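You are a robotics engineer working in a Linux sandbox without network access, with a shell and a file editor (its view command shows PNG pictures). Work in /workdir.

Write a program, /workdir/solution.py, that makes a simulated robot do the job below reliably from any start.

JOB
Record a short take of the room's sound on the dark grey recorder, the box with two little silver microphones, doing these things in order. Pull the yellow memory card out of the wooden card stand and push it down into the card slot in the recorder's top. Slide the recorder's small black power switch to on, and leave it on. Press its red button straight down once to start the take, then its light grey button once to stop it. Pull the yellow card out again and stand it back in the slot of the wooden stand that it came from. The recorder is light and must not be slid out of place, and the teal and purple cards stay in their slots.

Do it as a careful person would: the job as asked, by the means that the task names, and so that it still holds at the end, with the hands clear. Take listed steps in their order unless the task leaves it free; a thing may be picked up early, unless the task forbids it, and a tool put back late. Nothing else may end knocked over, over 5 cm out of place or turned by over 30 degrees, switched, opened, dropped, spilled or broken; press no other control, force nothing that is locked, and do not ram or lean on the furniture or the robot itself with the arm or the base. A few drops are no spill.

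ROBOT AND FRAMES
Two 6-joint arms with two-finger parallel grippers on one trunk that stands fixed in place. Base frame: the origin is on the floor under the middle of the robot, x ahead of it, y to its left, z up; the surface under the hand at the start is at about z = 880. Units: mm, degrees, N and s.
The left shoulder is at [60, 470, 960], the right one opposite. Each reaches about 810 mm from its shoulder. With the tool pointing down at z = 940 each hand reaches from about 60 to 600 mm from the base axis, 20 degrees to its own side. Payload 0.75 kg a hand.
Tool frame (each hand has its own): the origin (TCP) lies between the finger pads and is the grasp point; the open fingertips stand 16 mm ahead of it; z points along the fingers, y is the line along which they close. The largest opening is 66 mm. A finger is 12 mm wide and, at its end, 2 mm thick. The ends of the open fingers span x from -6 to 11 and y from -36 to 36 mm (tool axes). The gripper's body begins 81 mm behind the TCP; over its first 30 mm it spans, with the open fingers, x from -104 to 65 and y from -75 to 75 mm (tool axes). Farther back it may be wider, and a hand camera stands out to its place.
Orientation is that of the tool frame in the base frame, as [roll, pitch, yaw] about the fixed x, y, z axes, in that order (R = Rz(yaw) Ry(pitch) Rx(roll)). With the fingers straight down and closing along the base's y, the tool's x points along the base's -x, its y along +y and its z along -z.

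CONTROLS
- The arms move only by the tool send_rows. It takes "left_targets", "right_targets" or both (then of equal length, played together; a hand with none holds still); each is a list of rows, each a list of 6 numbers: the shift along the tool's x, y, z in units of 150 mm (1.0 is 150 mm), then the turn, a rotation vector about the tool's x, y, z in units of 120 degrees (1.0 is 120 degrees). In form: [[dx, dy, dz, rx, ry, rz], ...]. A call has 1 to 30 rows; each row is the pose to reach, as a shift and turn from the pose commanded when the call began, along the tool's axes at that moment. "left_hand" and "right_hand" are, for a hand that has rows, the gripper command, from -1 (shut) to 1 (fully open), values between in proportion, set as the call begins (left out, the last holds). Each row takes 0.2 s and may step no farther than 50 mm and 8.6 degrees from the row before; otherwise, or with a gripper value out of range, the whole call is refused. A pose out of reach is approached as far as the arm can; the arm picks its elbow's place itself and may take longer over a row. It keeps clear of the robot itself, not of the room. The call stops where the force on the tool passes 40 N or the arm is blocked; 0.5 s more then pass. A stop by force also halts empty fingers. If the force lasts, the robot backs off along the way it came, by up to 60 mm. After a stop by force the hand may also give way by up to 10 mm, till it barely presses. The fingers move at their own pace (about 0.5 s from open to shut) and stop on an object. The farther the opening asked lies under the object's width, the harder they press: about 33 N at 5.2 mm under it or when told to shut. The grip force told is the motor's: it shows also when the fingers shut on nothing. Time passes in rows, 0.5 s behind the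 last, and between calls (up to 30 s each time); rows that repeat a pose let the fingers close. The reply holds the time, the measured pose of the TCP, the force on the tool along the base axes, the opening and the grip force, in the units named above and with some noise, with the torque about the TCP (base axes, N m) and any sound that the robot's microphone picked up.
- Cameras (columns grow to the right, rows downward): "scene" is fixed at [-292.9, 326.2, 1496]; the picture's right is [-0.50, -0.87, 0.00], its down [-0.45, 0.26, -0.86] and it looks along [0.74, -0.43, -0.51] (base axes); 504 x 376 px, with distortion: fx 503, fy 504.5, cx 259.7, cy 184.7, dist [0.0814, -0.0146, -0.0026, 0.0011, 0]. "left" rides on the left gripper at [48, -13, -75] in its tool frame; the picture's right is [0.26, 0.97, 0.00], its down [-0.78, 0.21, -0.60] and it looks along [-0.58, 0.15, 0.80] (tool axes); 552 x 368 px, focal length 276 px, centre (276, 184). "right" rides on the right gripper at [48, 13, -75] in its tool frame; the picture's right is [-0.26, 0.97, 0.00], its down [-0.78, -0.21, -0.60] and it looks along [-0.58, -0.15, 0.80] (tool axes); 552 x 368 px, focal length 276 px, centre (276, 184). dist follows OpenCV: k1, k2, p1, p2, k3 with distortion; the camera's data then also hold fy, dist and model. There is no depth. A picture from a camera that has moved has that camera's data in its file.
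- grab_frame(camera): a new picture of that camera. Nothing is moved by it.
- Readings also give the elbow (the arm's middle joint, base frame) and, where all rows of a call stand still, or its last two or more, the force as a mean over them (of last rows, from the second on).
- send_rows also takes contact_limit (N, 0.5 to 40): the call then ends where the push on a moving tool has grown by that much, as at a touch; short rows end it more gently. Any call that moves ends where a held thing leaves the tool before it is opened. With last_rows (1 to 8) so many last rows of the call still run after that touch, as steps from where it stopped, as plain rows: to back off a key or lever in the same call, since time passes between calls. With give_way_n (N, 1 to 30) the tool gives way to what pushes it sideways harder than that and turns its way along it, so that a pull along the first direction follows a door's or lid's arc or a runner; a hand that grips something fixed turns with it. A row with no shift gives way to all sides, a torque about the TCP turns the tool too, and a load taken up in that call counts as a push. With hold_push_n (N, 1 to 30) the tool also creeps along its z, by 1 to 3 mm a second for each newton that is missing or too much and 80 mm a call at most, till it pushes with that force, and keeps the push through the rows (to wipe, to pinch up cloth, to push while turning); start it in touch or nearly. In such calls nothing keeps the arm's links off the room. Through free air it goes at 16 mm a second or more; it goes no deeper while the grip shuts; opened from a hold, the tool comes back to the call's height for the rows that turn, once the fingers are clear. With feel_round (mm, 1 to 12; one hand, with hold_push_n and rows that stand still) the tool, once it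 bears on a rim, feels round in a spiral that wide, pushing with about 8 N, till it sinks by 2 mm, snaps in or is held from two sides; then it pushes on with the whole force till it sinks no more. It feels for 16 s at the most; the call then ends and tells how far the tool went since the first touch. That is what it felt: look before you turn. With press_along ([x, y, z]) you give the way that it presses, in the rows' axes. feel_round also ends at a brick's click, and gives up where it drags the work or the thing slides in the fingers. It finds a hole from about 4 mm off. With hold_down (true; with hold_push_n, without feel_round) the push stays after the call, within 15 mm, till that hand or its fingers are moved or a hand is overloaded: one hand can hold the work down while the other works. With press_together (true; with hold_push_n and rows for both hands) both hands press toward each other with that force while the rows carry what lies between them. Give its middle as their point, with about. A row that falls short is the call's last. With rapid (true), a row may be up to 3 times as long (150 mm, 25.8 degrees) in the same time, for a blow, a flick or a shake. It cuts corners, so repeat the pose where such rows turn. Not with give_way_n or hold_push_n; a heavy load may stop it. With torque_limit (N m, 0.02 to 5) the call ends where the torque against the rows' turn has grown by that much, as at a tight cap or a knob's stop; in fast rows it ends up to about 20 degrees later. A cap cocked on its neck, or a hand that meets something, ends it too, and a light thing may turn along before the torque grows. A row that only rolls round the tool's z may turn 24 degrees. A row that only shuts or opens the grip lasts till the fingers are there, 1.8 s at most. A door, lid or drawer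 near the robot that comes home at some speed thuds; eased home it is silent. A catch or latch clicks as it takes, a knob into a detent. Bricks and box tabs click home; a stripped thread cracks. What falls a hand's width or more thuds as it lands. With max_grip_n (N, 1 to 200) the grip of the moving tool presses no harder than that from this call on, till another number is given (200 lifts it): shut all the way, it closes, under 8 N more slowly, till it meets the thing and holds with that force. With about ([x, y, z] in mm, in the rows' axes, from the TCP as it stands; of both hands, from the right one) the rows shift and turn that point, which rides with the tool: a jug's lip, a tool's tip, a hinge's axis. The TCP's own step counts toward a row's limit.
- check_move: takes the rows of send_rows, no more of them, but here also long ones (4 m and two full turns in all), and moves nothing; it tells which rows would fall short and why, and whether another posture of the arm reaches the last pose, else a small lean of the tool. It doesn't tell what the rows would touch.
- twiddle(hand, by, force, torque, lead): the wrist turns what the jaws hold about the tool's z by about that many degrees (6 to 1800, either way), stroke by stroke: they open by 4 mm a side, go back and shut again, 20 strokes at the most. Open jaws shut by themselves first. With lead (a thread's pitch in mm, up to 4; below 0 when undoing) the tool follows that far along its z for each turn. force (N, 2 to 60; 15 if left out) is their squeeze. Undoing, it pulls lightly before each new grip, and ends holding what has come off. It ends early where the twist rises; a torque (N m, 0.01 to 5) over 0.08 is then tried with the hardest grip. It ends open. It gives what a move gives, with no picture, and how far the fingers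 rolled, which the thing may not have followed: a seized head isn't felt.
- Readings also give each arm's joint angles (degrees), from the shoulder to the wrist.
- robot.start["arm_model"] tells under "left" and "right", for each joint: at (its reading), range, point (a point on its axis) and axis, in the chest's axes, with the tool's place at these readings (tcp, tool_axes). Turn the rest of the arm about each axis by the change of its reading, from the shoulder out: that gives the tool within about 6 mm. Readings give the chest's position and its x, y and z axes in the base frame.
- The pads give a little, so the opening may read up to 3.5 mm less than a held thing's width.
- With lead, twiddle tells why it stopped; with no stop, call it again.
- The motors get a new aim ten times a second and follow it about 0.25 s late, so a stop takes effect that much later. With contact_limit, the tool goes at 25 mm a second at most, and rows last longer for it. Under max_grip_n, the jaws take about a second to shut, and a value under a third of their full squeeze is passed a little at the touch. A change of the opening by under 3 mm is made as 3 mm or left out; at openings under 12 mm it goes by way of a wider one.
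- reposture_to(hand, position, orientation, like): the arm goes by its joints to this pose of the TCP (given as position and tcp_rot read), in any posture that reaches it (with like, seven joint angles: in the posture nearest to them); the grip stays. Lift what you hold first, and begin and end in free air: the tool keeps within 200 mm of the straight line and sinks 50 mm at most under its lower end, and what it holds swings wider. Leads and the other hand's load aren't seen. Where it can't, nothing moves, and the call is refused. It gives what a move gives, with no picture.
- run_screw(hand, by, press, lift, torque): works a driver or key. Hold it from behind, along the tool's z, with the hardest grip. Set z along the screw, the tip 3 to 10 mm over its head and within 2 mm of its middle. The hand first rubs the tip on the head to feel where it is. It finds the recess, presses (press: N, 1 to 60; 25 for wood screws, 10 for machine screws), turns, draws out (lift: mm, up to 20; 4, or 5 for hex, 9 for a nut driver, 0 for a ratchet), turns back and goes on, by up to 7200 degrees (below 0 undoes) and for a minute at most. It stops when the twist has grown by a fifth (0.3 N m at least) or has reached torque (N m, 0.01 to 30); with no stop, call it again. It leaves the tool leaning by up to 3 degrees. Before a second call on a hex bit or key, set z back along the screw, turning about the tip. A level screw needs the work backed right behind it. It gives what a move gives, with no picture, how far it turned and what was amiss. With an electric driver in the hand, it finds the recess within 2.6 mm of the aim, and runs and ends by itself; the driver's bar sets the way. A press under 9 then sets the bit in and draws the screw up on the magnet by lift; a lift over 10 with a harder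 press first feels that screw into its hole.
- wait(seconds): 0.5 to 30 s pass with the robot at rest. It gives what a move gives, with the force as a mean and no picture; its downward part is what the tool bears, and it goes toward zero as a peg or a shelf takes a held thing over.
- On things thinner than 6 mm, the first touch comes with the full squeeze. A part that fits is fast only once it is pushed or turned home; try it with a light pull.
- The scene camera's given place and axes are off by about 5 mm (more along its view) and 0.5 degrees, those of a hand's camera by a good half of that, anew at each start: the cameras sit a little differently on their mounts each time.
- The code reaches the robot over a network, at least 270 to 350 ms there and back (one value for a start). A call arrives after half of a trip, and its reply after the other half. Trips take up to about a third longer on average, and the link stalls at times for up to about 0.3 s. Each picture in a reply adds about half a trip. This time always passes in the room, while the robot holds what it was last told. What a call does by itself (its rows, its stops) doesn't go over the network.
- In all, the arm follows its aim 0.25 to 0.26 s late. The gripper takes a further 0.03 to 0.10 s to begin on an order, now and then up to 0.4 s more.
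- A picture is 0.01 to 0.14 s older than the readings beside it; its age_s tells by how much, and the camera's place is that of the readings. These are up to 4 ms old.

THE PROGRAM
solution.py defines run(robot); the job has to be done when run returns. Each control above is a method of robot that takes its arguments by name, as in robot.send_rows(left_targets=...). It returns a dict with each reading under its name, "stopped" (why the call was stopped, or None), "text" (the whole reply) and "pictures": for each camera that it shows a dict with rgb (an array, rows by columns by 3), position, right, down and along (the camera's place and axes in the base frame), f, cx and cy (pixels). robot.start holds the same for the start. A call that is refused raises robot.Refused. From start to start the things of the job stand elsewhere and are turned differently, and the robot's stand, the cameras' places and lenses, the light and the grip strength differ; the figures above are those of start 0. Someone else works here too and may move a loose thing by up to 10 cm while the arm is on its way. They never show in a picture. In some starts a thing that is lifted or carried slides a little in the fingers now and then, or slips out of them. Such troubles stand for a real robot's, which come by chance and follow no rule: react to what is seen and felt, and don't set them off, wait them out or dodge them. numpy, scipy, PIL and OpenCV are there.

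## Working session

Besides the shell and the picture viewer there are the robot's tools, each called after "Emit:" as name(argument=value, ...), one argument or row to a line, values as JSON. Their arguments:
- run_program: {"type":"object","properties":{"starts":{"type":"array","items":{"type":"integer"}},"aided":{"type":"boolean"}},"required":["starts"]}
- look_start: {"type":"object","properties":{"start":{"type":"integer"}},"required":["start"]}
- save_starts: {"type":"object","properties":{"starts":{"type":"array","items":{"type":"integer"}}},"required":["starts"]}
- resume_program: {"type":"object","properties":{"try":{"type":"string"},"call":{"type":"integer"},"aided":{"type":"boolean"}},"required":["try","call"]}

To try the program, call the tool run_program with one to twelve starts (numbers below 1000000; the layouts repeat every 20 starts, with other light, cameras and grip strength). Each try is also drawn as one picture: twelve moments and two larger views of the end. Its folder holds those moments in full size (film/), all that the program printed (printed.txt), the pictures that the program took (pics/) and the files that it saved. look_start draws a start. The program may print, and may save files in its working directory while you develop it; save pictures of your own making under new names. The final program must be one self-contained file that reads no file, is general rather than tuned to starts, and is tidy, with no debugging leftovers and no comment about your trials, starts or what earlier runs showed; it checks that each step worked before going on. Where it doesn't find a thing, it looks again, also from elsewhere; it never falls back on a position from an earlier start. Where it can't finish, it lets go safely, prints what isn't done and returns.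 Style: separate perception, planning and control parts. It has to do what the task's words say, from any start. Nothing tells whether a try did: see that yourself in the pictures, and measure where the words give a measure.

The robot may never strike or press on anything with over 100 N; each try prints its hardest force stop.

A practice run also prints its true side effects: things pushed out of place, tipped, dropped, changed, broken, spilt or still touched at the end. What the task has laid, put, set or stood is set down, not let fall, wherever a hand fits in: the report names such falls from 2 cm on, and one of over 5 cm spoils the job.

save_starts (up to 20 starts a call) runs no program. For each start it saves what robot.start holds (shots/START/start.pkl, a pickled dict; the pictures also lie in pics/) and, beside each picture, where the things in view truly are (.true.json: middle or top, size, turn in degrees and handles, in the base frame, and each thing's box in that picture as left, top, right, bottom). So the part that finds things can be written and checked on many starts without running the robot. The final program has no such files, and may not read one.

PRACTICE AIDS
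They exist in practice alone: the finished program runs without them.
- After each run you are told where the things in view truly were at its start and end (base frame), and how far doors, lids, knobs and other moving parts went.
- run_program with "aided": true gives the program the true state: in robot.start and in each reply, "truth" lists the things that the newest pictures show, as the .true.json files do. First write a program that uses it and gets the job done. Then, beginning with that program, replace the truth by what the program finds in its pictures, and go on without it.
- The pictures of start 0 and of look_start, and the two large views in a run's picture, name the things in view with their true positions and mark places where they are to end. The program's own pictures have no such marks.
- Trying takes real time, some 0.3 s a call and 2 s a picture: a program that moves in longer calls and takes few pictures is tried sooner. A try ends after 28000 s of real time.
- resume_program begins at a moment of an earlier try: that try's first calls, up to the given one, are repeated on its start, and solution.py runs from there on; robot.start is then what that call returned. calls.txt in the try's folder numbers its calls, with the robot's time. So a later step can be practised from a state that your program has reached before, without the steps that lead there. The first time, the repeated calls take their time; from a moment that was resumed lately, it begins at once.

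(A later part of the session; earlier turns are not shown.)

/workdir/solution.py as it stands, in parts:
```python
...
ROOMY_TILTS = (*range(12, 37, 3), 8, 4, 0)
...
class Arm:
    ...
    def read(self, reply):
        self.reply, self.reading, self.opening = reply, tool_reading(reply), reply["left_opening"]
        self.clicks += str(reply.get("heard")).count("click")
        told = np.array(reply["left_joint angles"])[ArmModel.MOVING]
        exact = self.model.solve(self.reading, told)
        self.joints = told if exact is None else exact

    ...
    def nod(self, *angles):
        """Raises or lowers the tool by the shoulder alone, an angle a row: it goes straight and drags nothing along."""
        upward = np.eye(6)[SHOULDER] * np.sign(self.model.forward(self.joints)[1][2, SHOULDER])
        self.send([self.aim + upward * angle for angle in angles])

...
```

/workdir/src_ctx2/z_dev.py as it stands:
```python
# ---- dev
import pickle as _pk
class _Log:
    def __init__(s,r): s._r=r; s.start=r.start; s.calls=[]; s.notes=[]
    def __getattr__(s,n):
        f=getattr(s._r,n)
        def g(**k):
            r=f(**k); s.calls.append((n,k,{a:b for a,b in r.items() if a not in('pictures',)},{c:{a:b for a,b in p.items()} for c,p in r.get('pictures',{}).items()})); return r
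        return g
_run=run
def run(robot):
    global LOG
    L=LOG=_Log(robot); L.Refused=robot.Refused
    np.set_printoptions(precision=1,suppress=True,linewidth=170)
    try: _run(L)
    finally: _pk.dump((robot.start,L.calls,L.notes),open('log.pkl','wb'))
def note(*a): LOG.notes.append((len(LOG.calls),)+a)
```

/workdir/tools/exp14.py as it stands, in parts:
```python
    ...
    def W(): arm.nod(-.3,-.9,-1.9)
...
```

Emit:
run_program(
  starts=[3002,3014,3019,2014],
  aided=true,
)

```text
start 3002: the program ran to its end; ended at 3003 s after 2452 calls; force stops 0; side effects: recorder was pushed out of place; card stand was pushed out of place; picture: runs/044_start3002/film.png
truly, at the start (base frame, mm): memory card middle [276.0, 45.0, 902.0], turned -90.0 degrees; recorder's card slot top [321.0, 125.0, 906.0], turned -90.0 degrees; recorder power switch middle [262.0, 120.0, 923.0], slid to 0.0 (shut 0.0, open 12.0); recorder's red button middle [268.0, 235.0, 920.0], slid to -0.0 (shut 0.0, open 2.0); recorder's grey button middle [268.0, 190.0, 920.0], slid to -0.0 (shut 0.0, open 2.0); card stand's left slot top [276.0, 45.0, 886.0], turned -90.0 degrees; lid middle [380.0, -744.0, 1058.0], turned -68.0 degrees; guitar lead middle [520.0, -459.0, 1152.0]; phones knob middle [416.0, -596.0, 960.0], turned to 60.0 degrees (shut 0.0, open 270.0); effects send knob middle [390.0, -534.0, 957.0], turned to 135.0 degrees (shut 0.0, open 270.0); effects bass knob middle [421.0, -532.0, 961.0], turned to 135.0 degrees (shut 0.0, open 270.0); mixer power switch middle [456.0, -598.0, 964.0], slid to -0.0 (shut 0.0, open 12.0); phantom power switch middle [454.0, -566.0, 964.0], slid to -0.0 (shut 0.0, open 12.0); effects treble knob middle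 [452.0, -531.0, 966.0], turned to 135.0 degrees (shut 0.0, open 270.0); effects pan knob middle [360.0, -535.0, 951.0], turned to 135.0 degrees (shut 0.0, open 270.0); aux send knob middle [389.0, -503.0, 957.0], turned to 135.0 degrees (shut 0.0, open 270.0)
truly, at the end (base frame, mm): recorder's card slot top [541.0, -110.0, 906.0], turned -78.0 degrees; recorder power switch middle [484.0, -127.0, 923.0], slid to 0.2 (shut 0.0, open 12.0); recorder's red button middle [467.0, -13.0, 920.0], slid to -0.0 (shut 0.0, open 2.0); recorder's grey button middle [476.0, -57.0, 920.0], slid to -0.0 (shut 0.0, open 2.0); desk recorder middle [529.0, -57.0, 899.0], turned -78.0 degrees; red desk lamp middle [518.0, -276.0, 1063.0], turned -114.0 degrees; lid middle [380.0, -744.0, 1058.0], turned -68.0 degrees; guitar lead middle [520.0, -459.0, 1152.0]; phones knob middle [416.0, -596.0, 960.0], turned to 60.0 degrees (shut 0.0, open 270.0); effects send knob middle [390.0, -534.0, 957.0], turned to 135.0 degrees (shut 0.0, open 270.0); effects bass knob middle [421.0, -532.0, 961.0], turned to 135.0 degrees (shut 0.0, open 270.0); mixer power switch middle [456.0, -598.0, 964.0], slid to -0.0 (shut 0.0, open 12.0); phantom power switch middle [454.0, -566.0, 964.0], slid to -0.0 (shut 0.0, open 12.0); effects treble knob middle [452.0, -531.0, 966.0], turned to 135.0 degrees (shut 0.0, open 270.0); effects pan knob middle [360.0, -535.0, 951.0], turned to 135.0 degrees (shut 0.0, open 270.0); aux send knob middle [389.0, -503.0, 957.0], turned to 135.0 degrees (shut 0.0, open 270.0)
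truly, parts that move: recorder power switch slides from 0 (shut) to 12 (open) mm: 0 at the start, 0 to 0.2 on the way, 0.2 at the end; recorder's red button slides from 0 (shut) to 2 (open) mm: -0 at the start, -0 to 2 on the way, -0 at the end; recorder's grey button slides from 0 (shut) to 2 (open) mm: -0 at the start, -0 to 2 on the way, -0 at the end; phones knob turns from 0 (shut) to 270 (open) degrees: 60 at the start, 60 to 60 on the way, 60 at the end; effects send knob turns from 0 (shut) to 270 (open) degrees: 135 at the start, 135 to 135 on the way, 135 at the end; effects bass knob turns from 0 (shut) to 270 (open) degrees: 135 at the start, 135 to 135 on the way, 135 at the end; mixer power switch slides from 0 (shut) to 12 (open) mm: -0 at the start, -0 to -0 on the way, -0 at the end; phantom power switch slides from 0 (shut) to 12 (open) mm: -0 at the start, -0 to -0 on the way, -0 at the end
C the recorder isn't where it was
C the recorder isn't where it was
C the recorder isn't where it was
C the recorder isn't where it was
D a pose is out of the arm's reach
A a pose is out of the arm's reach
B a pose is out of the arm's reach
C a pose is out of the arm's reach
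D a pose is out of the arm's reach
A a pose is out of the arm's reach
B a pose is out of the arm's reach
C a pose is out of the arm's reach
D a pose is out of the arm's reach
A a pose is out of the arm's reach
B a pose is out of the arm's reach
C a pose is out of the arm's reach
D a pose is out of the arm's reach
A {'10': 70, '20': 1, '00': 1} [0.44, -0.5] [0.7, -0.7, -2.2]
B {'10': 51, '20': 12, '00': 9} [1.47, -1.93] [2.2, -2.7, -2.1]
C {'10': 36, '20': 3, '00': 1} [0.15, -0.18] [0.5, -0.4, -2.1]
D {'10': 58, '20': 5, '00': 1} [0.8, -1.11] [1.2, -1.4, -2.0]

start 3014: the program ran to its end; ended at 4906 s after 3750 calls; force stops 0; side effects: recorder was pushed out of place; picture: runs/044_start3014/film.png
truly, at the start (base frame, mm): memory card middle [370.0, 159.0, 902.0], turned -90.0 degrees; recorder's card slot top [415.0, 239.0, 906.0], turned -90.0 degrees; recorder power switch middle [356.0, 234.0, 923.0], slid to 0.0 (shut 0.0, open 12.0); recorder's red button middle [362.0, 349.0, 920.0], slid to -0.0 (shut 0.0, open 2.0); recorder's grey button middle [362.0, 304.0, 920.0], slid to -0.0 (shut 0.0, open 2.0); card stand's left slot top [370.0, 159.0, 886.0], turned -90.0 degrees; aux channel fader middle [315.0, -458.0, 939.0], slid to -0.0 (shut 0.0, open 56.0); effects channel fader middle [317.0, -489.0, 939.0], slid to -0.0 (shut 0.0, open 56.0); computer channel fader middle [314.0, -427.0, 939.0], slid to -0.0 (shut 0.0, open 56.0); keys channel fader middle [313.0, -396.0, 939.0], slid to -0.0 (shut 0.0, open 56.0); main fader middle [319.0, -550.0, 939.0], slid to -0.0 (shut 0.0, open 56.0); aux pan knob middle [408.0, -454.0, 951.0], turned to 135.0 degrees (shut 0.0, open 270.0); guitar channel fader middle [311.0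, -365.0, 939.0], slid to -0.0 (shut 0.0, open 56.0); effects pan knob middle [410.0, -485.0, 951.0], turned to 135.0 degrees (shut 0.0, open 270.0); computer pan knob middle [407.0, -423.0, 951.0], turned to 135.0 degrees (shut 0.0, open 270.0); keys pan knob middle [406.0, -392.0, 951.0], turned to 135.0 degrees (shut 0.0, open 270.0)
truly, at the end (base frame, mm): memory card middle [377.0, 144.0, 902.0], turned -96.0 degrees; recorder's card slot top [608.0, 70.0, 906.0], turned -103.0 degrees; recorder's red button middle [580.0, 189.0, 920.0], slid to -0.0 (shut 0.0, open 2.0); recorder's grey button middle [570.0, 145.0, 920.0], slid to -0.0 (shut 0.0, open 2.0); card stand's left slot top [378.0, 144.0, 886.0], turned -97.0 degrees; desk recorder middle [619.0, 124.0, 899.0], turned -103.0 degrees; aux channel fader middle [315.0, -458.0, 939.0], slid to -0.0 (shut 0.0, open 56.0); effects channel fader middle [317.0, -489.0, 939.0], slid to -0.0 (shut 0.0, open 56.0); computer channel fader middle [314.0, -427.0, 939.0], slid to -0.0 (shut 0.0, open 56.0); keys channel fader middle [313.0, -396.0, 939.0], slid to -0.0 (shut 0.0, open 56.0); main fader middle [319.0, -550.0, 939.0], slid to -0.0 (shut 0.0, open 56.0); aux pan knob middle [408.0, -454.0, 951.0], turned to 135.0 degrees (shut 0.0, open 270.0); guitar channel fader middle [311.0, -365.0, 939.0], slid to -0.0 (shut 0.0, open 56.0); effects pan knob middle [410.0, -485.0, 951.0], turned to 135.0 degrees (shut 0.0, open 270.0); computer pan knob middle [407.0, -423.0, 951.0], turned to 135.0 degrees (shut 0.0, open 270.0); keys pan knob middle [406.0, -392.0, 951.0], turned to 135.0 degrees (shut 0.0, open 270.0)
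truly, parts that move: recorder power switch slides from 0 (shut) to 12 (open) mm: 0 at the start, 0 to 0.2 on the way, 0.2 at the end; recorder's red button slides from 0 (shut) to 2 (open) mm: -0 at the start, -0 to 2 on the way, -0 at the end; recorder's grey button slides from 0 (shut) to 2 (open) mm: -0 at the start, -0 to 2 on the way, -0 at the end; aux channel fader slides from 0 (shut) to 56 (open) mm: -0 at the start, -0 to -0 on the way, -0 at the end; effects channel fader slides from 0 (shut) to 56 (open) mm: -0 at the start, -0 to -0 on the way, -0 at the end; computer channel fader slides from 0 (shut) to 56 (open) mm: -0 at the start, -0 to -0 on the way, -0 at the end; keys channel fader slides from 0 (shut) to 56 (open) mm: -0 at the start, -0 to -0 on the way, -0 at the end; main fader slides from 0 (shut) to 56 (open) mm: -0 at the start, -0 to -0 on the way, -0 at the end
A {'10': 91, '00': 5} [0.33, -0.24] [0.6, -0.3, -1.8]
B {'20': 13, '10': 64, '00': 17, '11': 1, '30': 1} [1.0, -0.84] [2.4, -1.4, -2.0]
C {'10': 91, '00': 4, '01': 1} [0.28, -0.15] [0.6, -0.1, -1.8]
D {'10': 77, '20': 10, '00': 9} [0.66, -0.44] [1.6, -0.5, -1.7]

start 3019: the program crashed; ended at 3260 s after 2657 calls; force stops 0; side effects: red lamp was pushed out of place; card stand was pushed out of place; recorder was pushed out of place; picture: runs/044_start3019/film.png
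truly, at the start (base frame, mm): memory card middle [281.0, 45.0, 902.0], turned -90.0 degrees; recorder's card slot top [326.0, 125.0, 906.0], turned -90.0 degrees; recorder power switch middle [267.0, 120.0, 923.0], slid to 0.0 (shut 0.0, open 12.0); recorder's red button middle [273.0, 235.0, 920.0], slid to -0.0 (shut 0.0, open 2.0); recorder's grey button middle [273.0, 190.0, 920.0], slid to -0.0 (shut 0.0, open 2.0); card stand's left slot top [281.0, 45.0, 886.0], turned -90.0 degrees; lid middle [380.0, -744.0, 1058.0], turned -68.0 degrees; guitar lead middle [520.0, -459.0, 1152.0]; phones knob middle [416.0, -596.0, 960.0], turned to 60.0 degrees (shut 0.0, open 270.0); effects send knob middle [390.0, -534.0, 957.0], turned to 135.0 degrees (shut 0.0, open 270.0); effects bass knob middle [421.0, -532.0, 961.0], turned to 135.0 degrees (shut 0.0, open 270.0); phantom power switch middle [454.0, -566.0, 964.0], slid to -0.0 (shut 0.0, open 12.0); mixer power switch middle [456.0, -598.0, 964.0], slid to -0.0 (shut 0.0, open 12.0); effects treble knob middle [452.0, -531.0, 966.0], turned to 135.0 degrees (shut 0.0, open 270.0); effects pan knob middle [360.0, -535.0, 951.0], turned to 135.0 degrees (shut 0.0, open 270.0); aux send knob middle [389.0, -503.0, 957.0], turned to 135.0 degrees (shut 0.0, open 270.0)
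truly, at the end (base frame, mm): memory card middle [295.0, -21.0, 902.0], turned -102.0 degrees; recorder's card slot top [562.0, -125.0, 906.0], turned -79.0 degrees; recorder power switch middle [505.0, -141.0, 923.0], slid to 0.0 (shut 0.0, open 12.0); recorder's red button middle [489.0, -27.0, 920.0], slid to -0.0 (shut 0.0, open 2.0); recorder's grey button middle [498.0, -72.0, 920.0], slid to -0.0 (shut 0.0, open 2.0); card stand's left slot top [295.0, -22.0, 886.0], turned -102.0 degrees; desk recorder middle [551.0, -71.0, 899.0], turned -79.0 degrees; lid middle [380.0, -744.0, 1058.0], turned -68.0 degrees; red desk lamp middle [509.0, -278.0, 1063.0], turned -130.0 degrees; memory card middle [286.0, -65.0, 902.0], turned -102.0 degrees; guitar lead middle [520.0, -459.0, 1152.0]; water jug middle [312.0, -214.0, 1010.0], turned -90.0 degrees; card stand middle [285.0, -67.0, 889.0], turned -102.0 degrees; phones knob middle [416.0, -596.0, 960.0], turned to 60.0 degrees (shut 0.0, open 270.0); memory card middle [276.0, -111.0, 902.0], turned -102.0 degrees; effects send knob middle [390.0, -534.0, 957.0], turned to 135.0 degrees (shut 0.0, open 270.0)
truly, parts that move: recorder power switch slides from 0 (shut) to 12 (open) mm: 0 at the start, 0 to 0.1 on the way, 0 at the end; recorder's red button slides from 0 (shut) to 2 (open) mm: -0 at the start, -0 to 2 on the way, -0 at the end; recorder's grey button slides from 0 (shut) to 2 (open) mm: -0 at the start, -0 to 2 on the way, -0 at the end; phones knob turns from 0 (shut) to 270 (open) degrees: 60 at the start, 60 to 60 on the way, 60 at the end; effects send knob turns from 0 (shut) to 270 (open) degrees: 135 at the start, 135 to 135 on the way, 135 at the end; effects bass knob turns from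 0 (shut) to 270 (open) degrees: 135 at the start, 135 to 135 on the way, 135 at the end; phantom power switch slides from 0 (shut) to 12 (open) mm: -0 at the start, -0 to -0 on the way, -0 at the end; mixer power switch slides from 0 (shut) to 12 (open) mm: -0 at the start, -0 to -0 on the way, -0 at the end
C a pose is out of the arm's reach
A {'10': 66, '20': 2, '00': 4} [0.56, -0.67] [0.9, -1.0, -1.7]
B {'10': 51, '20': 10, '00': 11} [1.51, -1.79] [2.4, -2.7, -1.9]
C {'10': 60, '20': 4} [0.28, -0.3] [0.4, -0.6, -1.9]
D {'10': 55, '20': 7, '00': 1, '01': 1} [0.84, -1.08] [1.4, -1.5, -1.6]
Traceback (most recent call last):
  File "solution.py", line 1261, in run
    hand.go(RECORDER, [-12, 15, 55], 12.0, tilts=ROOMY_TILTS, opening=FULL_OPENING)
    ~~~~~~~^^^^^^^^^^^^^^^^^^^^^^^^^^^^^^^^^^^^^^^^^^^^^^^^^^^^^^^^^^^^^^^^^^^^^^^^
  File "solution.py", line 942, in go
    self.go_over(self.tracker.pose(thing), *arguments, **options)
    ~~~~~~~~~~~~^^^^^^^^^^^^^^^^^^^^^^^^^^^^^^^^^^^^^^^^^^^^^^^^^
  File "solution.py", line 939, in go_over
    self.arm.move(easiest(self.arm.model, self.arm.joints, map(self.tracker.reading_for, poses)), **options)
    ~~~~~~~~~~~~~^^^^^^^^^^^^^^^^^^^^^^^^^^^^^^^^^^^^^^^^^^^^^^^^^^^^^^^^^^^^^^^^^^^^^^^^^^^^^^^^^^^^^^^^^^^
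  File "solution.py", line 797, in move
    raise Setback("a pose is out of the arm's reach")
<run_path>.Setback: a pose is out of the arm's reach

During handling of the above exception, another exception occurred:

Traceback (most recent call last):
  File "solution.py", line 1274, in run
    print(name,str(e)[:60]);arm.stops=0;hand.rise();hand.find(RECORDER)
                                                    ~~~~~~~~~^^^^^^^^^^
  File "solution.py", line 922, in find
    raise Setback(f"the {thing.name} can't be found")
<run_path>.Setback: the recorder can't be found

start 2014: the program ran to its end; ended at 4463 s after 3569 calls; force stops 0; side effects: recorder was pushed out of place; picture: runs/044_start2014/film.png
truly, at the start (base frame, mm): memory card middle [370.0, 159.0, 902.0], turned -90.0 degrees; recorder's card slot top [415.0, 239.0, 906.0], turned -90.0 degrees; recorder power switch middle [356.0, 234.0, 923.0], slid to 0.0 (shut 0.0, open 12.0); recorder's red button middle [362.0, 349.0, 920.0], slid to -0.0 (shut 0.0, open 2.0); recorder's grey button middle [362.0, 304.0, 920.0], slid to -0.0 (shut 0.0, open 2.0); card stand's left slot top [370.0, 159.0, 886.0], turned -90.0 degrees; aux channel fader middle [315.0, -458.0, 939.0], slid to -0.0 (shut 0.0, open 56.0); effects channel fader middle [317.0, -489.0, 939.0], slid to -0.0 (shut 0.0, open 56.0); computer channel fader middle [314.0, -427.0, 939.0], slid to -0.0 (shut 0.0, open 56.0); keys channel fader middle [313.0, -396.0, 939.0], slid to -0.0 (shut 0.0, open 56.0); main fader middle [319.0, -550.0, 939.0], slid to -0.0 (shut 0.0, open 56.0); aux pan knob middle [408.0, -454.0, 951.0], turned to 135.0 degrees (shut 0.0, open 270.0); guitar channel fader middle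 [311.0, -365.0, 939.0], slid to -0.0 (shut 0.0, open 56.0); effects pan knob middle [410.0, -485.0, 951.0], turned to 135.0 degrees (shut 0.0, open 270.0); computer pan knob middle [407.0, -423.0, 951.0], turned to 135.0 degrees (shut 0.0, open 270.0); keys pan knob middle [406.0, -392.0, 951.0], turned to 135.0 degrees (shut 0.0, open 270.0)
truly, at the end (base frame, mm): memory card middle [327.0, 150.0, 902.0], turned -65.0 degrees; recorder's card slot top [627.0, 100.0, 906.0], turned -90.0 degrees; recorder power switch middle [568.0, 95.0, 923.0], slid to 0.1 (shut 0.0, open 12.0); recorder's red button middle [574.0, 210.0, 920.0], slid to -0.0 (shut 0.0, open 2.0); recorder's grey button middle [574.0, 165.0, 920.0], slid to -0.0 (shut 0.0, open 2.0); card stand's left slot top [329.0, 150.0, 886.0], turned -65.0 degrees; desk recorder middle [626.0, 155.0, 899.0], turned -90.0 degrees; aux channel fader middle [315.0, -458.0, 939.0], slid to -0.0 (shut 0.0, open 56.0); effects channel fader middle [317.0, -489.0, 939.0], slid to -0.0 (shut 0.0, open 56.0); computer channel fader middle [314.0, -427.0, 939.0], slid to -0.0 (shut 0.0, open 56.0); keys channel fader middle [313.0, -396.0, 939.0], slid to -0.0 (shut 0.0, open 56.0); main fader middle [319.0, -550.0, 939.0], slid to -0.0 (shut 0.0, open 56.0); aux pan knob middle [408.0, -454.0, 951.0], turned to 135.0 degrees (shut 0.0, open 270.0); guitar channel fader middle [311.0, -365.0, 939.0], slid to -0.0 (shut 0.0, open 56.0); effects pan knob middle [410.0, -485.0, 951.0], turned to 135.0 degrees (shut 0.0, open 270.0); computer pan knob middle [407.0, -423.0, 951.0], turned to 135.0 degrees (shut 0.0, open 270.0)
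truly, parts that move: recorder power switch slides from 0 (shut) to 12 (open) mm: 0 at the start, 0 to 0.6 on the way, 0.1 at the end; recorder's red button slides from 0 (shut) to 2 (open) mm: -0 at the start, -0 to 2 on the way, -0 at the end; recorder's grey button slides from 0 (shut) to 2 (open) mm: -0 at the start, -0 to 2 on the way, -0 at the end; aux channel fader slides from 0 (shut) to 56 (open) mm: -0 at the start, -0 to -0 on the way, -0 at the end; effects channel fader slides from 0 (shut) to 56 (open) mm: -0 at the start, -0 to -0 on the way, -0 at the end; computer channel fader slides from 0 (shut) to 56 (open) mm: -0 at the start, -0 to -0 on the way, -0 at the end; keys channel fader slides from 0 (shut) to 56 (open) mm: -0 at the start, -0 to -0 on the way, -0 at the end; main fader slides from 0 (shut) to 56 (open) mm: -0 at the start, -0 to -0 on the way, -0 at the end
C the recorder isn't where it was
C the recorder isn't where it was
C the recorder isn't where it was
A {'10': 88, '20': 6, '00': 2} [0.45, -0.27] [0.8, -0.5, -1.9]
B {'10': 63, '20': 17, '00': 11, '11': 3, '21': 2} [1.24, -0.7] [2.5, -1.6, -2.1]
D {'10': 83, '20': 8, '30': 1, '00': 4} [0.52, -0.32] [1.4, -0.8, -1.8]
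C {'10': 65, '20': 4, '00': 3} [0.08, -0.07] [0.6, -0.2, -1.9]
```

```bash
cd /workdir
python - <<'E'
s=open('tools/exp14.py').read()
a=s.index('    def W()');b=s.index('    try:\n      for rep')
s=s[:a]+'''    styles={n:(ROOMY_TILTS,lambda v=v:arm.nod(*v)) for n,v in dict(E=(-.3,-.9,-1.5,-2.1),F=(-.25,-.7,-1.15,-1.6,-2.05),G=(-.3,-.6,-.9,-1.2,-1.5,-1.8,-2.1)).items()}
'''+s[b:].replace("'WXZ'","'EFG'")
open('tools/exp16.py','w').write(s)
E
cat src/[a-y]_*.py tools/exp16.py > solution.py; python -m py_compile solution.py
```

```text
(no output)
```

Emit:
run_program(
  starts=[3002,3014,3019,2014],
  aided=true,
)

```text
start 3002: the program ran to its end; ended at 5023 s after 4149 calls; force stops 0; side effects: none; picture: runs/045_start3002/film.png
truly, at the start (base frame, mm): memory card middle [276.0, 45.0, 902.0], turned -90.0 degrees; recorder's card slot top [321.0, 125.0, 906.0], turned -90.0 degrees; recorder power switch middle [262.0, 120.0, 923.0], slid to 0.0 (shut 0.0, open 12.0); recorder's red button middle [268.0, 235.0, 920.0], slid to -0.0 (shut 0.0, open 2.0); recorder's grey button middle [268.0, 190.0, 920.0], slid to -0.0 (shut 0.0, open 2.0); card stand's left slot top [276.0, 45.0, 886.0], turned -90.0 degrees; lid middle [380.0, -744.0, 1058.0], turned -68.0 degrees; guitar lead middle [520.0, -459.0, 1152.0]; phones knob middle [416.0, -596.0, 960.0], turned to 60.0 degrees (shut 0.0, open 270.0); effects send knob middle [390.0, -534.0, 957.0], turned to 135.0 degrees (shut 0.0, open 270.0); effects bass knob middle [421.0, -532.0, 961.0], turned to 135.0 degrees (shut 0.0, open 270.0); mixer power switch middle [456.0, -598.0, 964.0], slid to -0.0 (shut 0.0, open 12.0); phantom power switch middle [454.0, -566.0, 964.0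], slid to -0.0 (shut 0.0, open 12.0); effects treble knob middle [452.0, -531.0, 966.0], turned to 135.0 degrees (shut 0.0, open 270.0); effects pan knob middle [360.0, -535.0, 951.0], turned to 135.0 degrees (shut 0.0, open 270.0); aux send knob middle [389.0, -503.0, 957.0], turned to 135.0 degrees (shut 0.0, open 270.0)
truly, at the end (base frame, mm): memory card middle [278.0, 38.0, 902.0], turned -91.0 degrees; recorder's card slot top [350.0, 90.0, 906.0], turned -91.0 degrees; recorder's red button middle [298.0, 201.0, 920.0], slid to -0.0 (shut 0.0, open 2.0); recorder's grey button middle [298.0, 156.0, 920.0], slid to -0.0 (shut 0.0, open 2.0); card stand's left slot top [278.0, 38.0, 886.0], turned -91.0 degrees; desk recorder middle [350.0, 145.0, 899.0], turned -91.0 degrees; card stand middle [277.0, -7.0, 889.0], turned -91.0 degrees; lid middle [380.0, -744.0, 1058.0], turned -68.0 degrees; guitar lead middle [520.0, -459.0, 1152.0]; phones knob middle [416.0, -596.0, 960.0], turned to 60.0 degrees (shut 0.0, open 270.0); effects send knob middle [390.0, -534.0, 957.0], turned to 135.0 degrees (shut 0.0, open 270.0); effects bass knob middle [421.0, -532.0, 961.0], turned to 135.0 degrees (shut 0.0, open 270.0); mixer power switch middle [456.0, -598.0, 964.0], slid to -0.0 (shut 0.0, open 12.0); phantom power switch middle [454.0, -566.0, 964.0], slid to -0.0 (shut 0.0, open 12.0); effects treble knob middle [452.0, -531.0, 966.0], turned to 135.0 degrees (shut 0.0, open 270.0); effects pan knob middle [360.0, -535.0, 951.0], turned to 135.0 degrees (shut 0.0, open 270.0)
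truly, parts that move: recorder power switch slides from 0 (shut) to 12 (open) mm: 0 at the start, 0 to 0.4 on the way, 0.4 at the end; recorder's red button slides from 0 (shut) to 2 (open) mm: -0 at the start, -0 to 2 on the way, -0 at the end; recorder's grey button slides from 0 (shut) to 2 (open) mm: -0 at the start, -0 to 2 on the way, -0 at the end; phones knob turns from 0 (shut) to 270 (open) degrees: 60 at the start, 60 to 60 on the way, 60 at the end; effects send knob turns from 0 (shut) to 270 (open) degrees: 135 at the start, 135 to 135 on the way, 135 at the end; effects bass knob turns from 0 (shut) to 270 (open) degrees: 135 at the start, 135 to 135 on the way, 135 at the end; mixer power switch slides from 0 (shut) to 12 (open) mm: -0 at the start, -0 to -0 on the way, -0 at the end; phantom power switch slides from 0 (shut) to 12 (open) mm: -0 at the start, -0 to -0 on the way, -0 at the end
E {'10': 128} [0.07, -0.09] [0.1, -0.0, -2.1]
F {'10': 125, '20': 3} [0.08, -0.09] [0.1, -0.1, -2.0]
G {'10': 126, '20': 2} [0.09, -0.09] [0.2, -0.1, -1.9]

start 3014: the program ran to its end; ended at 5107 s after 3987 calls; force stops 0; side effects: recorder was pushed out of place; picture: runs/045_start3014/film.png
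truly, at the start (base frame, mm): memory card middle [370.0, 159.0, 902.0], turned -90.0 degrees; recorder's card slot top [415.0, 239.0, 906.0], turned -90.0 degrees; recorder power switch middle [356.0, 234.0, 923.0], slid to 0.0 (shut 0.0, open 12.0); recorder's red button middle [362.0, 349.0, 920.0], slid to -0.0 (shut 0.0, open 2.0); recorder's grey button middle [362.0, 304.0, 920.0], slid to -0.0 (shut 0.0, open 2.0); card stand's left slot top [370.0, 159.0, 886.0], turned -90.0 degrees; aux channel fader middle [315.0, -458.0, 939.0], slid to -0.0 (shut 0.0, open 56.0); effects channel fader middle [317.0, -489.0, 939.0], slid to -0.0 (shut 0.0, open 56.0); computer channel fader middle [314.0, -427.0, 939.0], slid to -0.0 (shut 0.0, open 56.0); keys channel fader middle [313.0, -396.0, 939.0], slid to -0.0 (shut 0.0, open 56.0); main fader middle [319.0, -550.0, 939.0], slid to -0.0 (shut 0.0, open 56.0); aux pan knob middle [408.0, -454.0, 951.0], turned to 135.0 degrees (shut 0.0, open 270.0); guitar channel fader middle [311.0, -365.0, 939.0], slid to -0.0 (shut 0.0, open 56.0); effects pan knob middle [410.0, -485.0, 951.0], turned to 135.0 degrees (shut 0.0, open 270.0); computer pan knob middle [407.0, -423.0, 951.0], turned to 135.0 degrees (shut 0.0, open 270.0); keys pan knob middle [406.0, -392.0, 951.0], turned to 135.0 degrees (shut 0.0, open 270.0)
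truly, at the end (base frame, mm): memory card middle [374.0, 154.0, 902.0], turned -93.0 degrees; recorder's card slot top [476.0, 196.0, 906.0], turned -96.0 degrees; recorder power switch middle [417.0, 198.0, 923.0], slid to 0.4 (shut 0.0, open 12.0); recorder's red button middle [436.0, 311.0, 920.0], slid to -0.0 (shut 0.0, open 2.0); recorder's grey button middle [431.0, 267.0, 920.0], slid to -0.0 (shut 0.0, open 2.0); card stand's left slot top [374.0, 153.0, 886.0], turned -93.0 degrees; desk recorder middle [481.0, 251.0, 899.0], turned -96.0 degrees; aux channel fader middle [315.0, -458.0, 939.0], slid to -0.0 (shut 0.0, open 56.0); effects channel fader middle [317.0, -489.0, 939.0], slid to -0.0 (shut 0.0, open 56.0); computer channel fader middle [314.0, -427.0, 939.0], slid to -0.0 (shut 0.0, open 56.0); keys channel fader middle [313.0, -396.0, 939.0], slid to -0.0 (shut 0.0, open 56.0); main fader middle [319.0, -550.0, 939.0], slid to -0.0 (shut 0.0, open 56.0); aux pan knob middle [408.0, -454.0, 951.0], turned to 135.0 degrees (shut 0.0, open 270.0); guitar channel fader middle [311.0, -365.0, 939.0], slid to -0.0 (shut 0.0, open 56.0); effects pan knob middle [410.0, -485.0, 951.0], turned to 135.0 degrees (shut 0.0, open 270.0); computer pan knob middle [407.0, -423.0, 951.0], turned to 135.0 degrees (shut 0.0, open 270.0)
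truly, parts that move: recorder power switch slides from 0 (shut) to 12 (open) mm: 0 at the start, 0 to 0.4 on the way, 0.4 at the end; recorder's red button slides from 0 (shut) to 2 (open) mm: -0 at the start, -0 to 2 on the way, -0 at the end; recorder's grey button slides from 0 (shut) to 2 (open) mm: -0 at the start, -0 to 2 on the way, -0 at the end; aux channel fader slides from 0 (shut) to 56 (open) mm: -0 at the start, -0 to -0 on the way, -0 at the end; effects channel fader slides from 0 (shut) to 56 (open) mm: -0 at the start, -0 to -0 on the way, -0 at the end; computer channel fader slides from 0 (shut) to 56 (open) mm: -0 at the start, -0 to -0 on the way, -0 at the end; keys channel fader slides from 0 (shut) to 56 (open) mm: -0 at the start, -0 to -0 on the way, -0 at the end; main fader slides from 0 (shut) to 56 (open) mm: -0 at the start, -0 to -0 on the way, -0 at the end
E {'10': 126, '20': 2} [0.2, -0.09] [0.2, -0.1, -1.6]
F {'10': 127, '20': 1} [0.18, -0.11] [0.2, -0.1, -1.6]
G {'10': 123, '20': 5} [0.2, -0.1] [0.3, -0.1, -1.5]

start 3019: the program ran to its end; ended at 4962 s after 4100 calls; force stops 0; side effects: recorder was pushed out of place; picture: runs/045_start3019/film.png
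truly, at the start (base frame, mm): memory card middle [281.0, 45.0, 902.0], turned -90.0 degrees; recorder's card slot top [326.0, 125.0, 906.0], turned -90.0 degrees; recorder power switch middle [267.0, 120.0, 923.0], slid to 0.0 (shut 0.0, open 12.0); recorder's red button middle [273.0, 235.0, 920.0], slid to -0.0 (shut 0.0, open 2.0); recorder's grey button middle [273.0, 190.0, 920.0], slid to -0.0 (shut 0.0, open 2.0); card stand's left slot top [281.0, 45.0, 886.0], turned -90.0 degrees; lid middle [380.0, -744.0, 1058.0], turned -68.0 degrees; guitar lead middle [520.0, -459.0, 1152.0]; phones knob middle [416.0, -596.0, 960.0], turned to 60.0 degrees (shut 0.0, open 270.0); effects send knob middle [390.0, -534.0, 957.0], turned to 135.0 degrees (shut 0.0, open 270.0); effects bass knob middle [421.0, -532.0, 961.0], turned to 135.0 degrees (shut 0.0, open 270.0); phantom power switch middle [454.0, -566.0, 964.0], slid to -0.0 (shut 0.0, open 12.0); mixer power switch middle [456.0, -598.0, 964.0], slid to -0.0 (shut 0.0, open 12.0); effects treble knob middle [452.0, -531.0, 966.0], turned to 135.0 degrees (shut 0.0, open 270.0); effects pan knob middle [360.0, -535.0, 951.0], turned to 135.0 degrees (shut 0.0, open 270.0); aux send knob middle [389.0, -503.0, 957.0], turned to 135.0 degrees (shut 0.0, open 270.0)
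truly, at the end (base frame, mm): memory card middle [286.0, 30.0, 902.0], turned -93.0 degrees; recorder's card slot top [366.0, 79.0, 906.0], turned -92.0 degrees; recorder power switch middle [308.0, 76.0, 923.0], slid to 0.4 (shut 0.0, open 12.0); recorder's red button middle [317.0, 191.0, 920.0], slid to -0.0 (shut 0.0, open 2.0); recorder's grey button middle [316.0, 146.0, 920.0], slid to -0.0 (shut 0.0, open 2.0); card stand's left slot top [286.0, 29.0, 886.0], turned -93.0 degrees; desk recorder middle [367.0, 134.0, 899.0], turned -92.0 degrees; memory card middle [284.0, -16.0, 902.0], turned -93.0 degrees; card stand middle [284.0, -16.0, 889.0], turned -93.0 degrees; lid middle [380.0, -744.0, 1058.0], turned -68.0 degrees; guitar lead middle [520.0, -459.0, 1152.0]; phones knob middle [416.0, -596.0, 960.0], turned to 60.0 degrees (shut 0.0, open 270.0); effects send knob middle [390.0, -534.0, 957.0], turned to 135.0 degrees (shut 0.0, open 270.0); effects bass knob middle [421.0, -532.0, 961.0], turned to 135.0 degrees (shut 0.0, open 270.0); phantom power switch middle [454.0, -566.0, 964.0], slid to -0.0 (shut 0.0, open 12.0); mixer power switch middle [456.0, -598.0, 964.0], slid to -0.0 (shut 0.0, open 12.0)
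truly, parts that move: recorder power switch slides from 0 (shut) to 12 (open) mm: 0 at the start, 0 to 0.4 on the way, 0.4 at the end; recorder's red button slides from 0 (shut) to 2 (open) mm: -0 at the start, -0 to 2 on the way, -0 at the end; recorder's grey button slides from 0 (shut) to 2 (open) mm: -0 at the start, -0 to 2 on the way, -0 at the end; phones knob turns from 0 (shut) to 270 (open) degrees: 60 at the start, 60 to 60 on the way, 60 at the end; effects send knob turns from 0 (shut) to 270 (open) degrees: 135 at the start, 135 to 135 on the way, 135 at the end; effects bass knob turns from 0 (shut) to 270 (open) degrees: 135 at the start, 135 to 135 on the way, 135 at the end; phantom power switch slides from 0 (shut) to 12 (open) mm: -0 at the start, -0 to -0 on the way, -0 at the end; mixer power switch slides from 0 (shut) to 12 (open) mm: -0 at the start, -0 to -0 on the way, -0 at the end
E {'10': 127, '20': 1} [0.11, -0.09] [0.3, -0.1, -1.7]
F {'10': 128} [0.12, -0.11] [0.3, -0.2, -1.8]
G {'10': 128} [0.12, -0.14] [0.3, -0.3, -1.8]

start 2014: the program ran to its end; ended at 4852 s after 3906 calls; force stops 0; side effects: recorder was pushed out of place; picture: runs/045_start2014/film.png
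truly, at the start (base frame, mm): memory card middle [370.0, 159.0, 902.0], turned -90.0 degrees; recorder's card slot top [415.0, 239.0, 906.0], turned -90.0 degrees; recorder power switch middle [356.0, 234.0, 923.0], slid to 0.0 (shut 0.0, open 12.0); recorder's red button middle [362.0, 349.0, 920.0], slid to -0.0 (shut 0.0, open 2.0); recorder's grey button middle [362.0, 304.0, 920.0], slid to -0.0 (shut 0.0, open 2.0); card stand's left slot top [370.0, 159.0, 886.0], turned -90.0 degrees; aux channel fader middle [315.0, -458.0, 939.0], slid to -0.0 (shut 0.0, open 56.0); effects channel fader middle [317.0, -489.0, 939.0], slid to -0.0 (shut 0.0, open 56.0); computer channel fader middle [314.0, -427.0, 939.0], slid to -0.0 (shut 0.0, open 56.0); keys channel fader middle [313.0, -396.0, 939.0], slid to -0.0 (shut 0.0, open 56.0); main fader middle [319.0, -550.0, 939.0], slid to -0.0 (shut 0.0, open 56.0); aux pan knob middle [408.0, -454.0, 951.0], turned to 135.0 degrees (shut 0.0, open 270.0); guitar channel fader middle [311.0, -365.0, 939.0], slid to -0.0 (shut 0.0, open 56.0); effects pan knob middle [410.0, -485.0, 951.0], turned to 135.0 degrees (shut 0.0, open 270.0); computer pan knob middle [407.0, -423.0, 951.0], turned to 135.0 degrees (shut 0.0, open 270.0); keys pan knob middle [406.0, -392.0, 951.0], turned to 135.0 degrees (shut 0.0, open 270.0)
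truly, at the end (base frame, mm): memory card middle [372.0, 156.0, 902.0], turned -91.0 degrees; recorder's card slot top [474.0, 200.0, 906.0], turned -96.0 degrees; recorder power switch middle [415.0, 201.0, 923.0], slid to 0.4 (shut 0.0, open 12.0); recorder's red button middle [433.0, 315.0, 920.0], slid to -0.0 (shut 0.0, open 2.0); recorder's grey button middle [428.0, 270.0, 920.0], slid to -0.0 (shut 0.0, open 2.0); card stand's left slot top [372.0, 156.0, 886.0], turned -91.0 degrees; desk recorder middle [479.0, 255.0, 899.0], turned -96.0 degrees; aux channel fader middle [315.0, -458.0, 939.0], slid to -0.0 (shut 0.0, open 56.0); effects channel fader middle [317.0, -489.0, 939.0], slid to -0.0 (shut 0.0, open 56.0); computer channel fader middle [314.0, -427.0, 939.0], slid to -0.0 (shut 0.0, open 56.0); keys channel fader middle [313.0, -396.0, 939.0], slid to -0.0 (shut 0.0, open 56.0); main fader middle [319.0, -550.0, 939.0], slid to -0.0 (shut 0.0, open 56.0); aux pan knob middle [408.0, -454.0, 951.0], turned to 135.0 degrees (shut 0.0, open 270.0); guitar channel fader middle [311.0, -365.0, 939.0], slid to -0.0 (shut 0.0, open 56.0); effects pan knob middle [410.0, -485.0, 951.0], turned to 135.0 degrees (shut 0.0, open 270.0); computer pan knob middle [407.0, -423.0, 951.0], turned to 135.0 degrees (shut 0.0, open 270.0)
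truly, parts that move: recorder power switch slides from 0 (shut) to 12 (open) mm: 0 at the start, 0 to 0.4 on the way, 0.4 at the end; recorder's red button slides from 0 (shut) to 2 (open) mm: -0 at the start, -0 to 2 on the way, -0 at the end; recorder's grey button slides from 0 (shut) to 2 (open) mm: -0 at the start, -0 to 2 on the way, -0 at the end; aux channel fader slides from 0 (shut) to 56 (open) mm: -0 at the start, -0 to -0 on the way, -0 at the end; effects channel fader slides from 0 (shut) to 56 (open) mm: -0 at the start, -0 to -0 on the way, -0 at the end; computer channel fader slides from 0 (shut) to 56 (open) mm: -0 at the start, -0 to -0 on the way, -0 at the end; keys channel fader slides from 0 (shut) to 56 (open) mm: -0 at the start, -0 to -0 on the way, -0 at the end; main fader slides from 0 (shut) to 56 (open) mm: -0 at the start, -0 to -0 on the way, -0 at the end
E {'10': 125, '20': 3} [0.22, -0.1] [0.3, -0.1, -1.7]
F {'10': 125, '20': 3} [0.15, -0.1] [0.3, -0.1, -1.6]
G {'10': 122, '20': 6} [0.19, -0.06] [0.3, -0.1, -1.6]
```

```bash
cd /workdir && ls src tools && cat tools/build.sh && grep -n "STROKES" -B6 -A6 src/h_job.py | head -120
```

```text
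src:
a_head.py
b_see.py
b_spot.py
c_track.py
d_read.py
e_plan.py
f_arm.py
g_hand.py
h_job.py
z_dev.py

tools:
build.sh
calib_fing.py
calib_rec.py
calls.py
cardpic.py
cards.py
cardtest.py
clicks.py
common.py
dv.py
ed.py
entry.py
exp1.py
exp10.py
exp11.py
exp12.py
exp13.py
exp14.py
exp15.py
exp16.py
exp2.py
exp3.py
exp4.py
exp5.py
exp6.py
exp7.py
exp8.py
exp9.py
exp_arm.py
final_v1.py
final_v2.py
final_v3.py
fing.pkl
fit0.py
fp.py
groups.py
home.py
jt.py
kin.py
mounts.py
mouth.py
moved.py
over.py
p2.py
p3.py
p4.py
p5.py
p6.py
path.py
pinch.py
plot.py
poses002.pkl
reloc.py
replay.py
right.py
sc.py
scene_all.py
scene_end.py
sheet.py
show.py
stiff.py
sum.py
t2.py
t3.py
t4.py
t_fing.py
tr.sh
trace.py
verify.py
wrong.py
#!/bin/bash
# build.sh final | dev | exp FILE
cd /workdir
case $1 in
 final) cat src/[a-y]_*.py > solution.py;;
 dev) cat src/[a-y]_*.py src/z_*.py > solution.py;;
 exp) cat src/[a-y]_*.py $2 src/z_dev.py > solution.py;;
esac
python -m py_compile solution.py && wc -l solution.py
7-    PINCH, PINCH_LEEWAY = np.array([0.0, 2.0, 8.0]), np.array([1.6, 2.5, 3.5])
8-    CARD_OPENING, BUTTON_LEAN = 23.0, 12.0
9-    PLAIN_PLACES = np.array([(-45.0, 45.0, 42.0), (-12.0, 20.0, 30.0), (40.0, 45.0, 42.0)])
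10-    SLOT_SEARCH = [(-0.2, 0.0), (-0.4, 0.2), (-0.2, 1.0), (-1.0, 0.0), (-0.2, -1.0), (0.7, 0.0)]
11-
12-    # Shoulder angles of a press, and of its sequels if no click comes. They gather speed so that the finger doesn't waver.
13:    STROKES = [(-0.3, -0.9, -1.9), (-0.25, -0.8), (-0.2, -0.6)]
14-
15-    def __init__(self, robot):
16-        self.hand = Hand(robot)
17-        self.arm, self.tracker = self.hand.arm, self.hand.tracker
18-        self.stand_place, self.stand_slot, self.idle_display, self.misses = None, None, None, 0
19-
--
202-            return
203-        hand.go(RECORDER, button + UP * 28, lean, FINGERTIP_CORNER, ROOMY_TILTS, opening=0.0)
204-        hand.go(RECORDER, button + UP * 13, lean, FINGERTIP_CORNER, ROOMY_TILTS, step=6.0)
205-        hand.look(RECORDER, widely=False)
206-        hand.lower(RECORDER, button + UP * 3, FINGERTIP_CORNER)
207-        clicks = self.arm.clicks
208:        for stroke in self.STROKES:
209-            self.arm.nod(*stroke)
210-            if self.arm.clicks > clicks:
211-                break
212-        self.arm.nod(4.0, 7.5)
213-        if self.arm.clicks > clicks + 1:
214-            print("The button bounced and clicked more than once.")
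```

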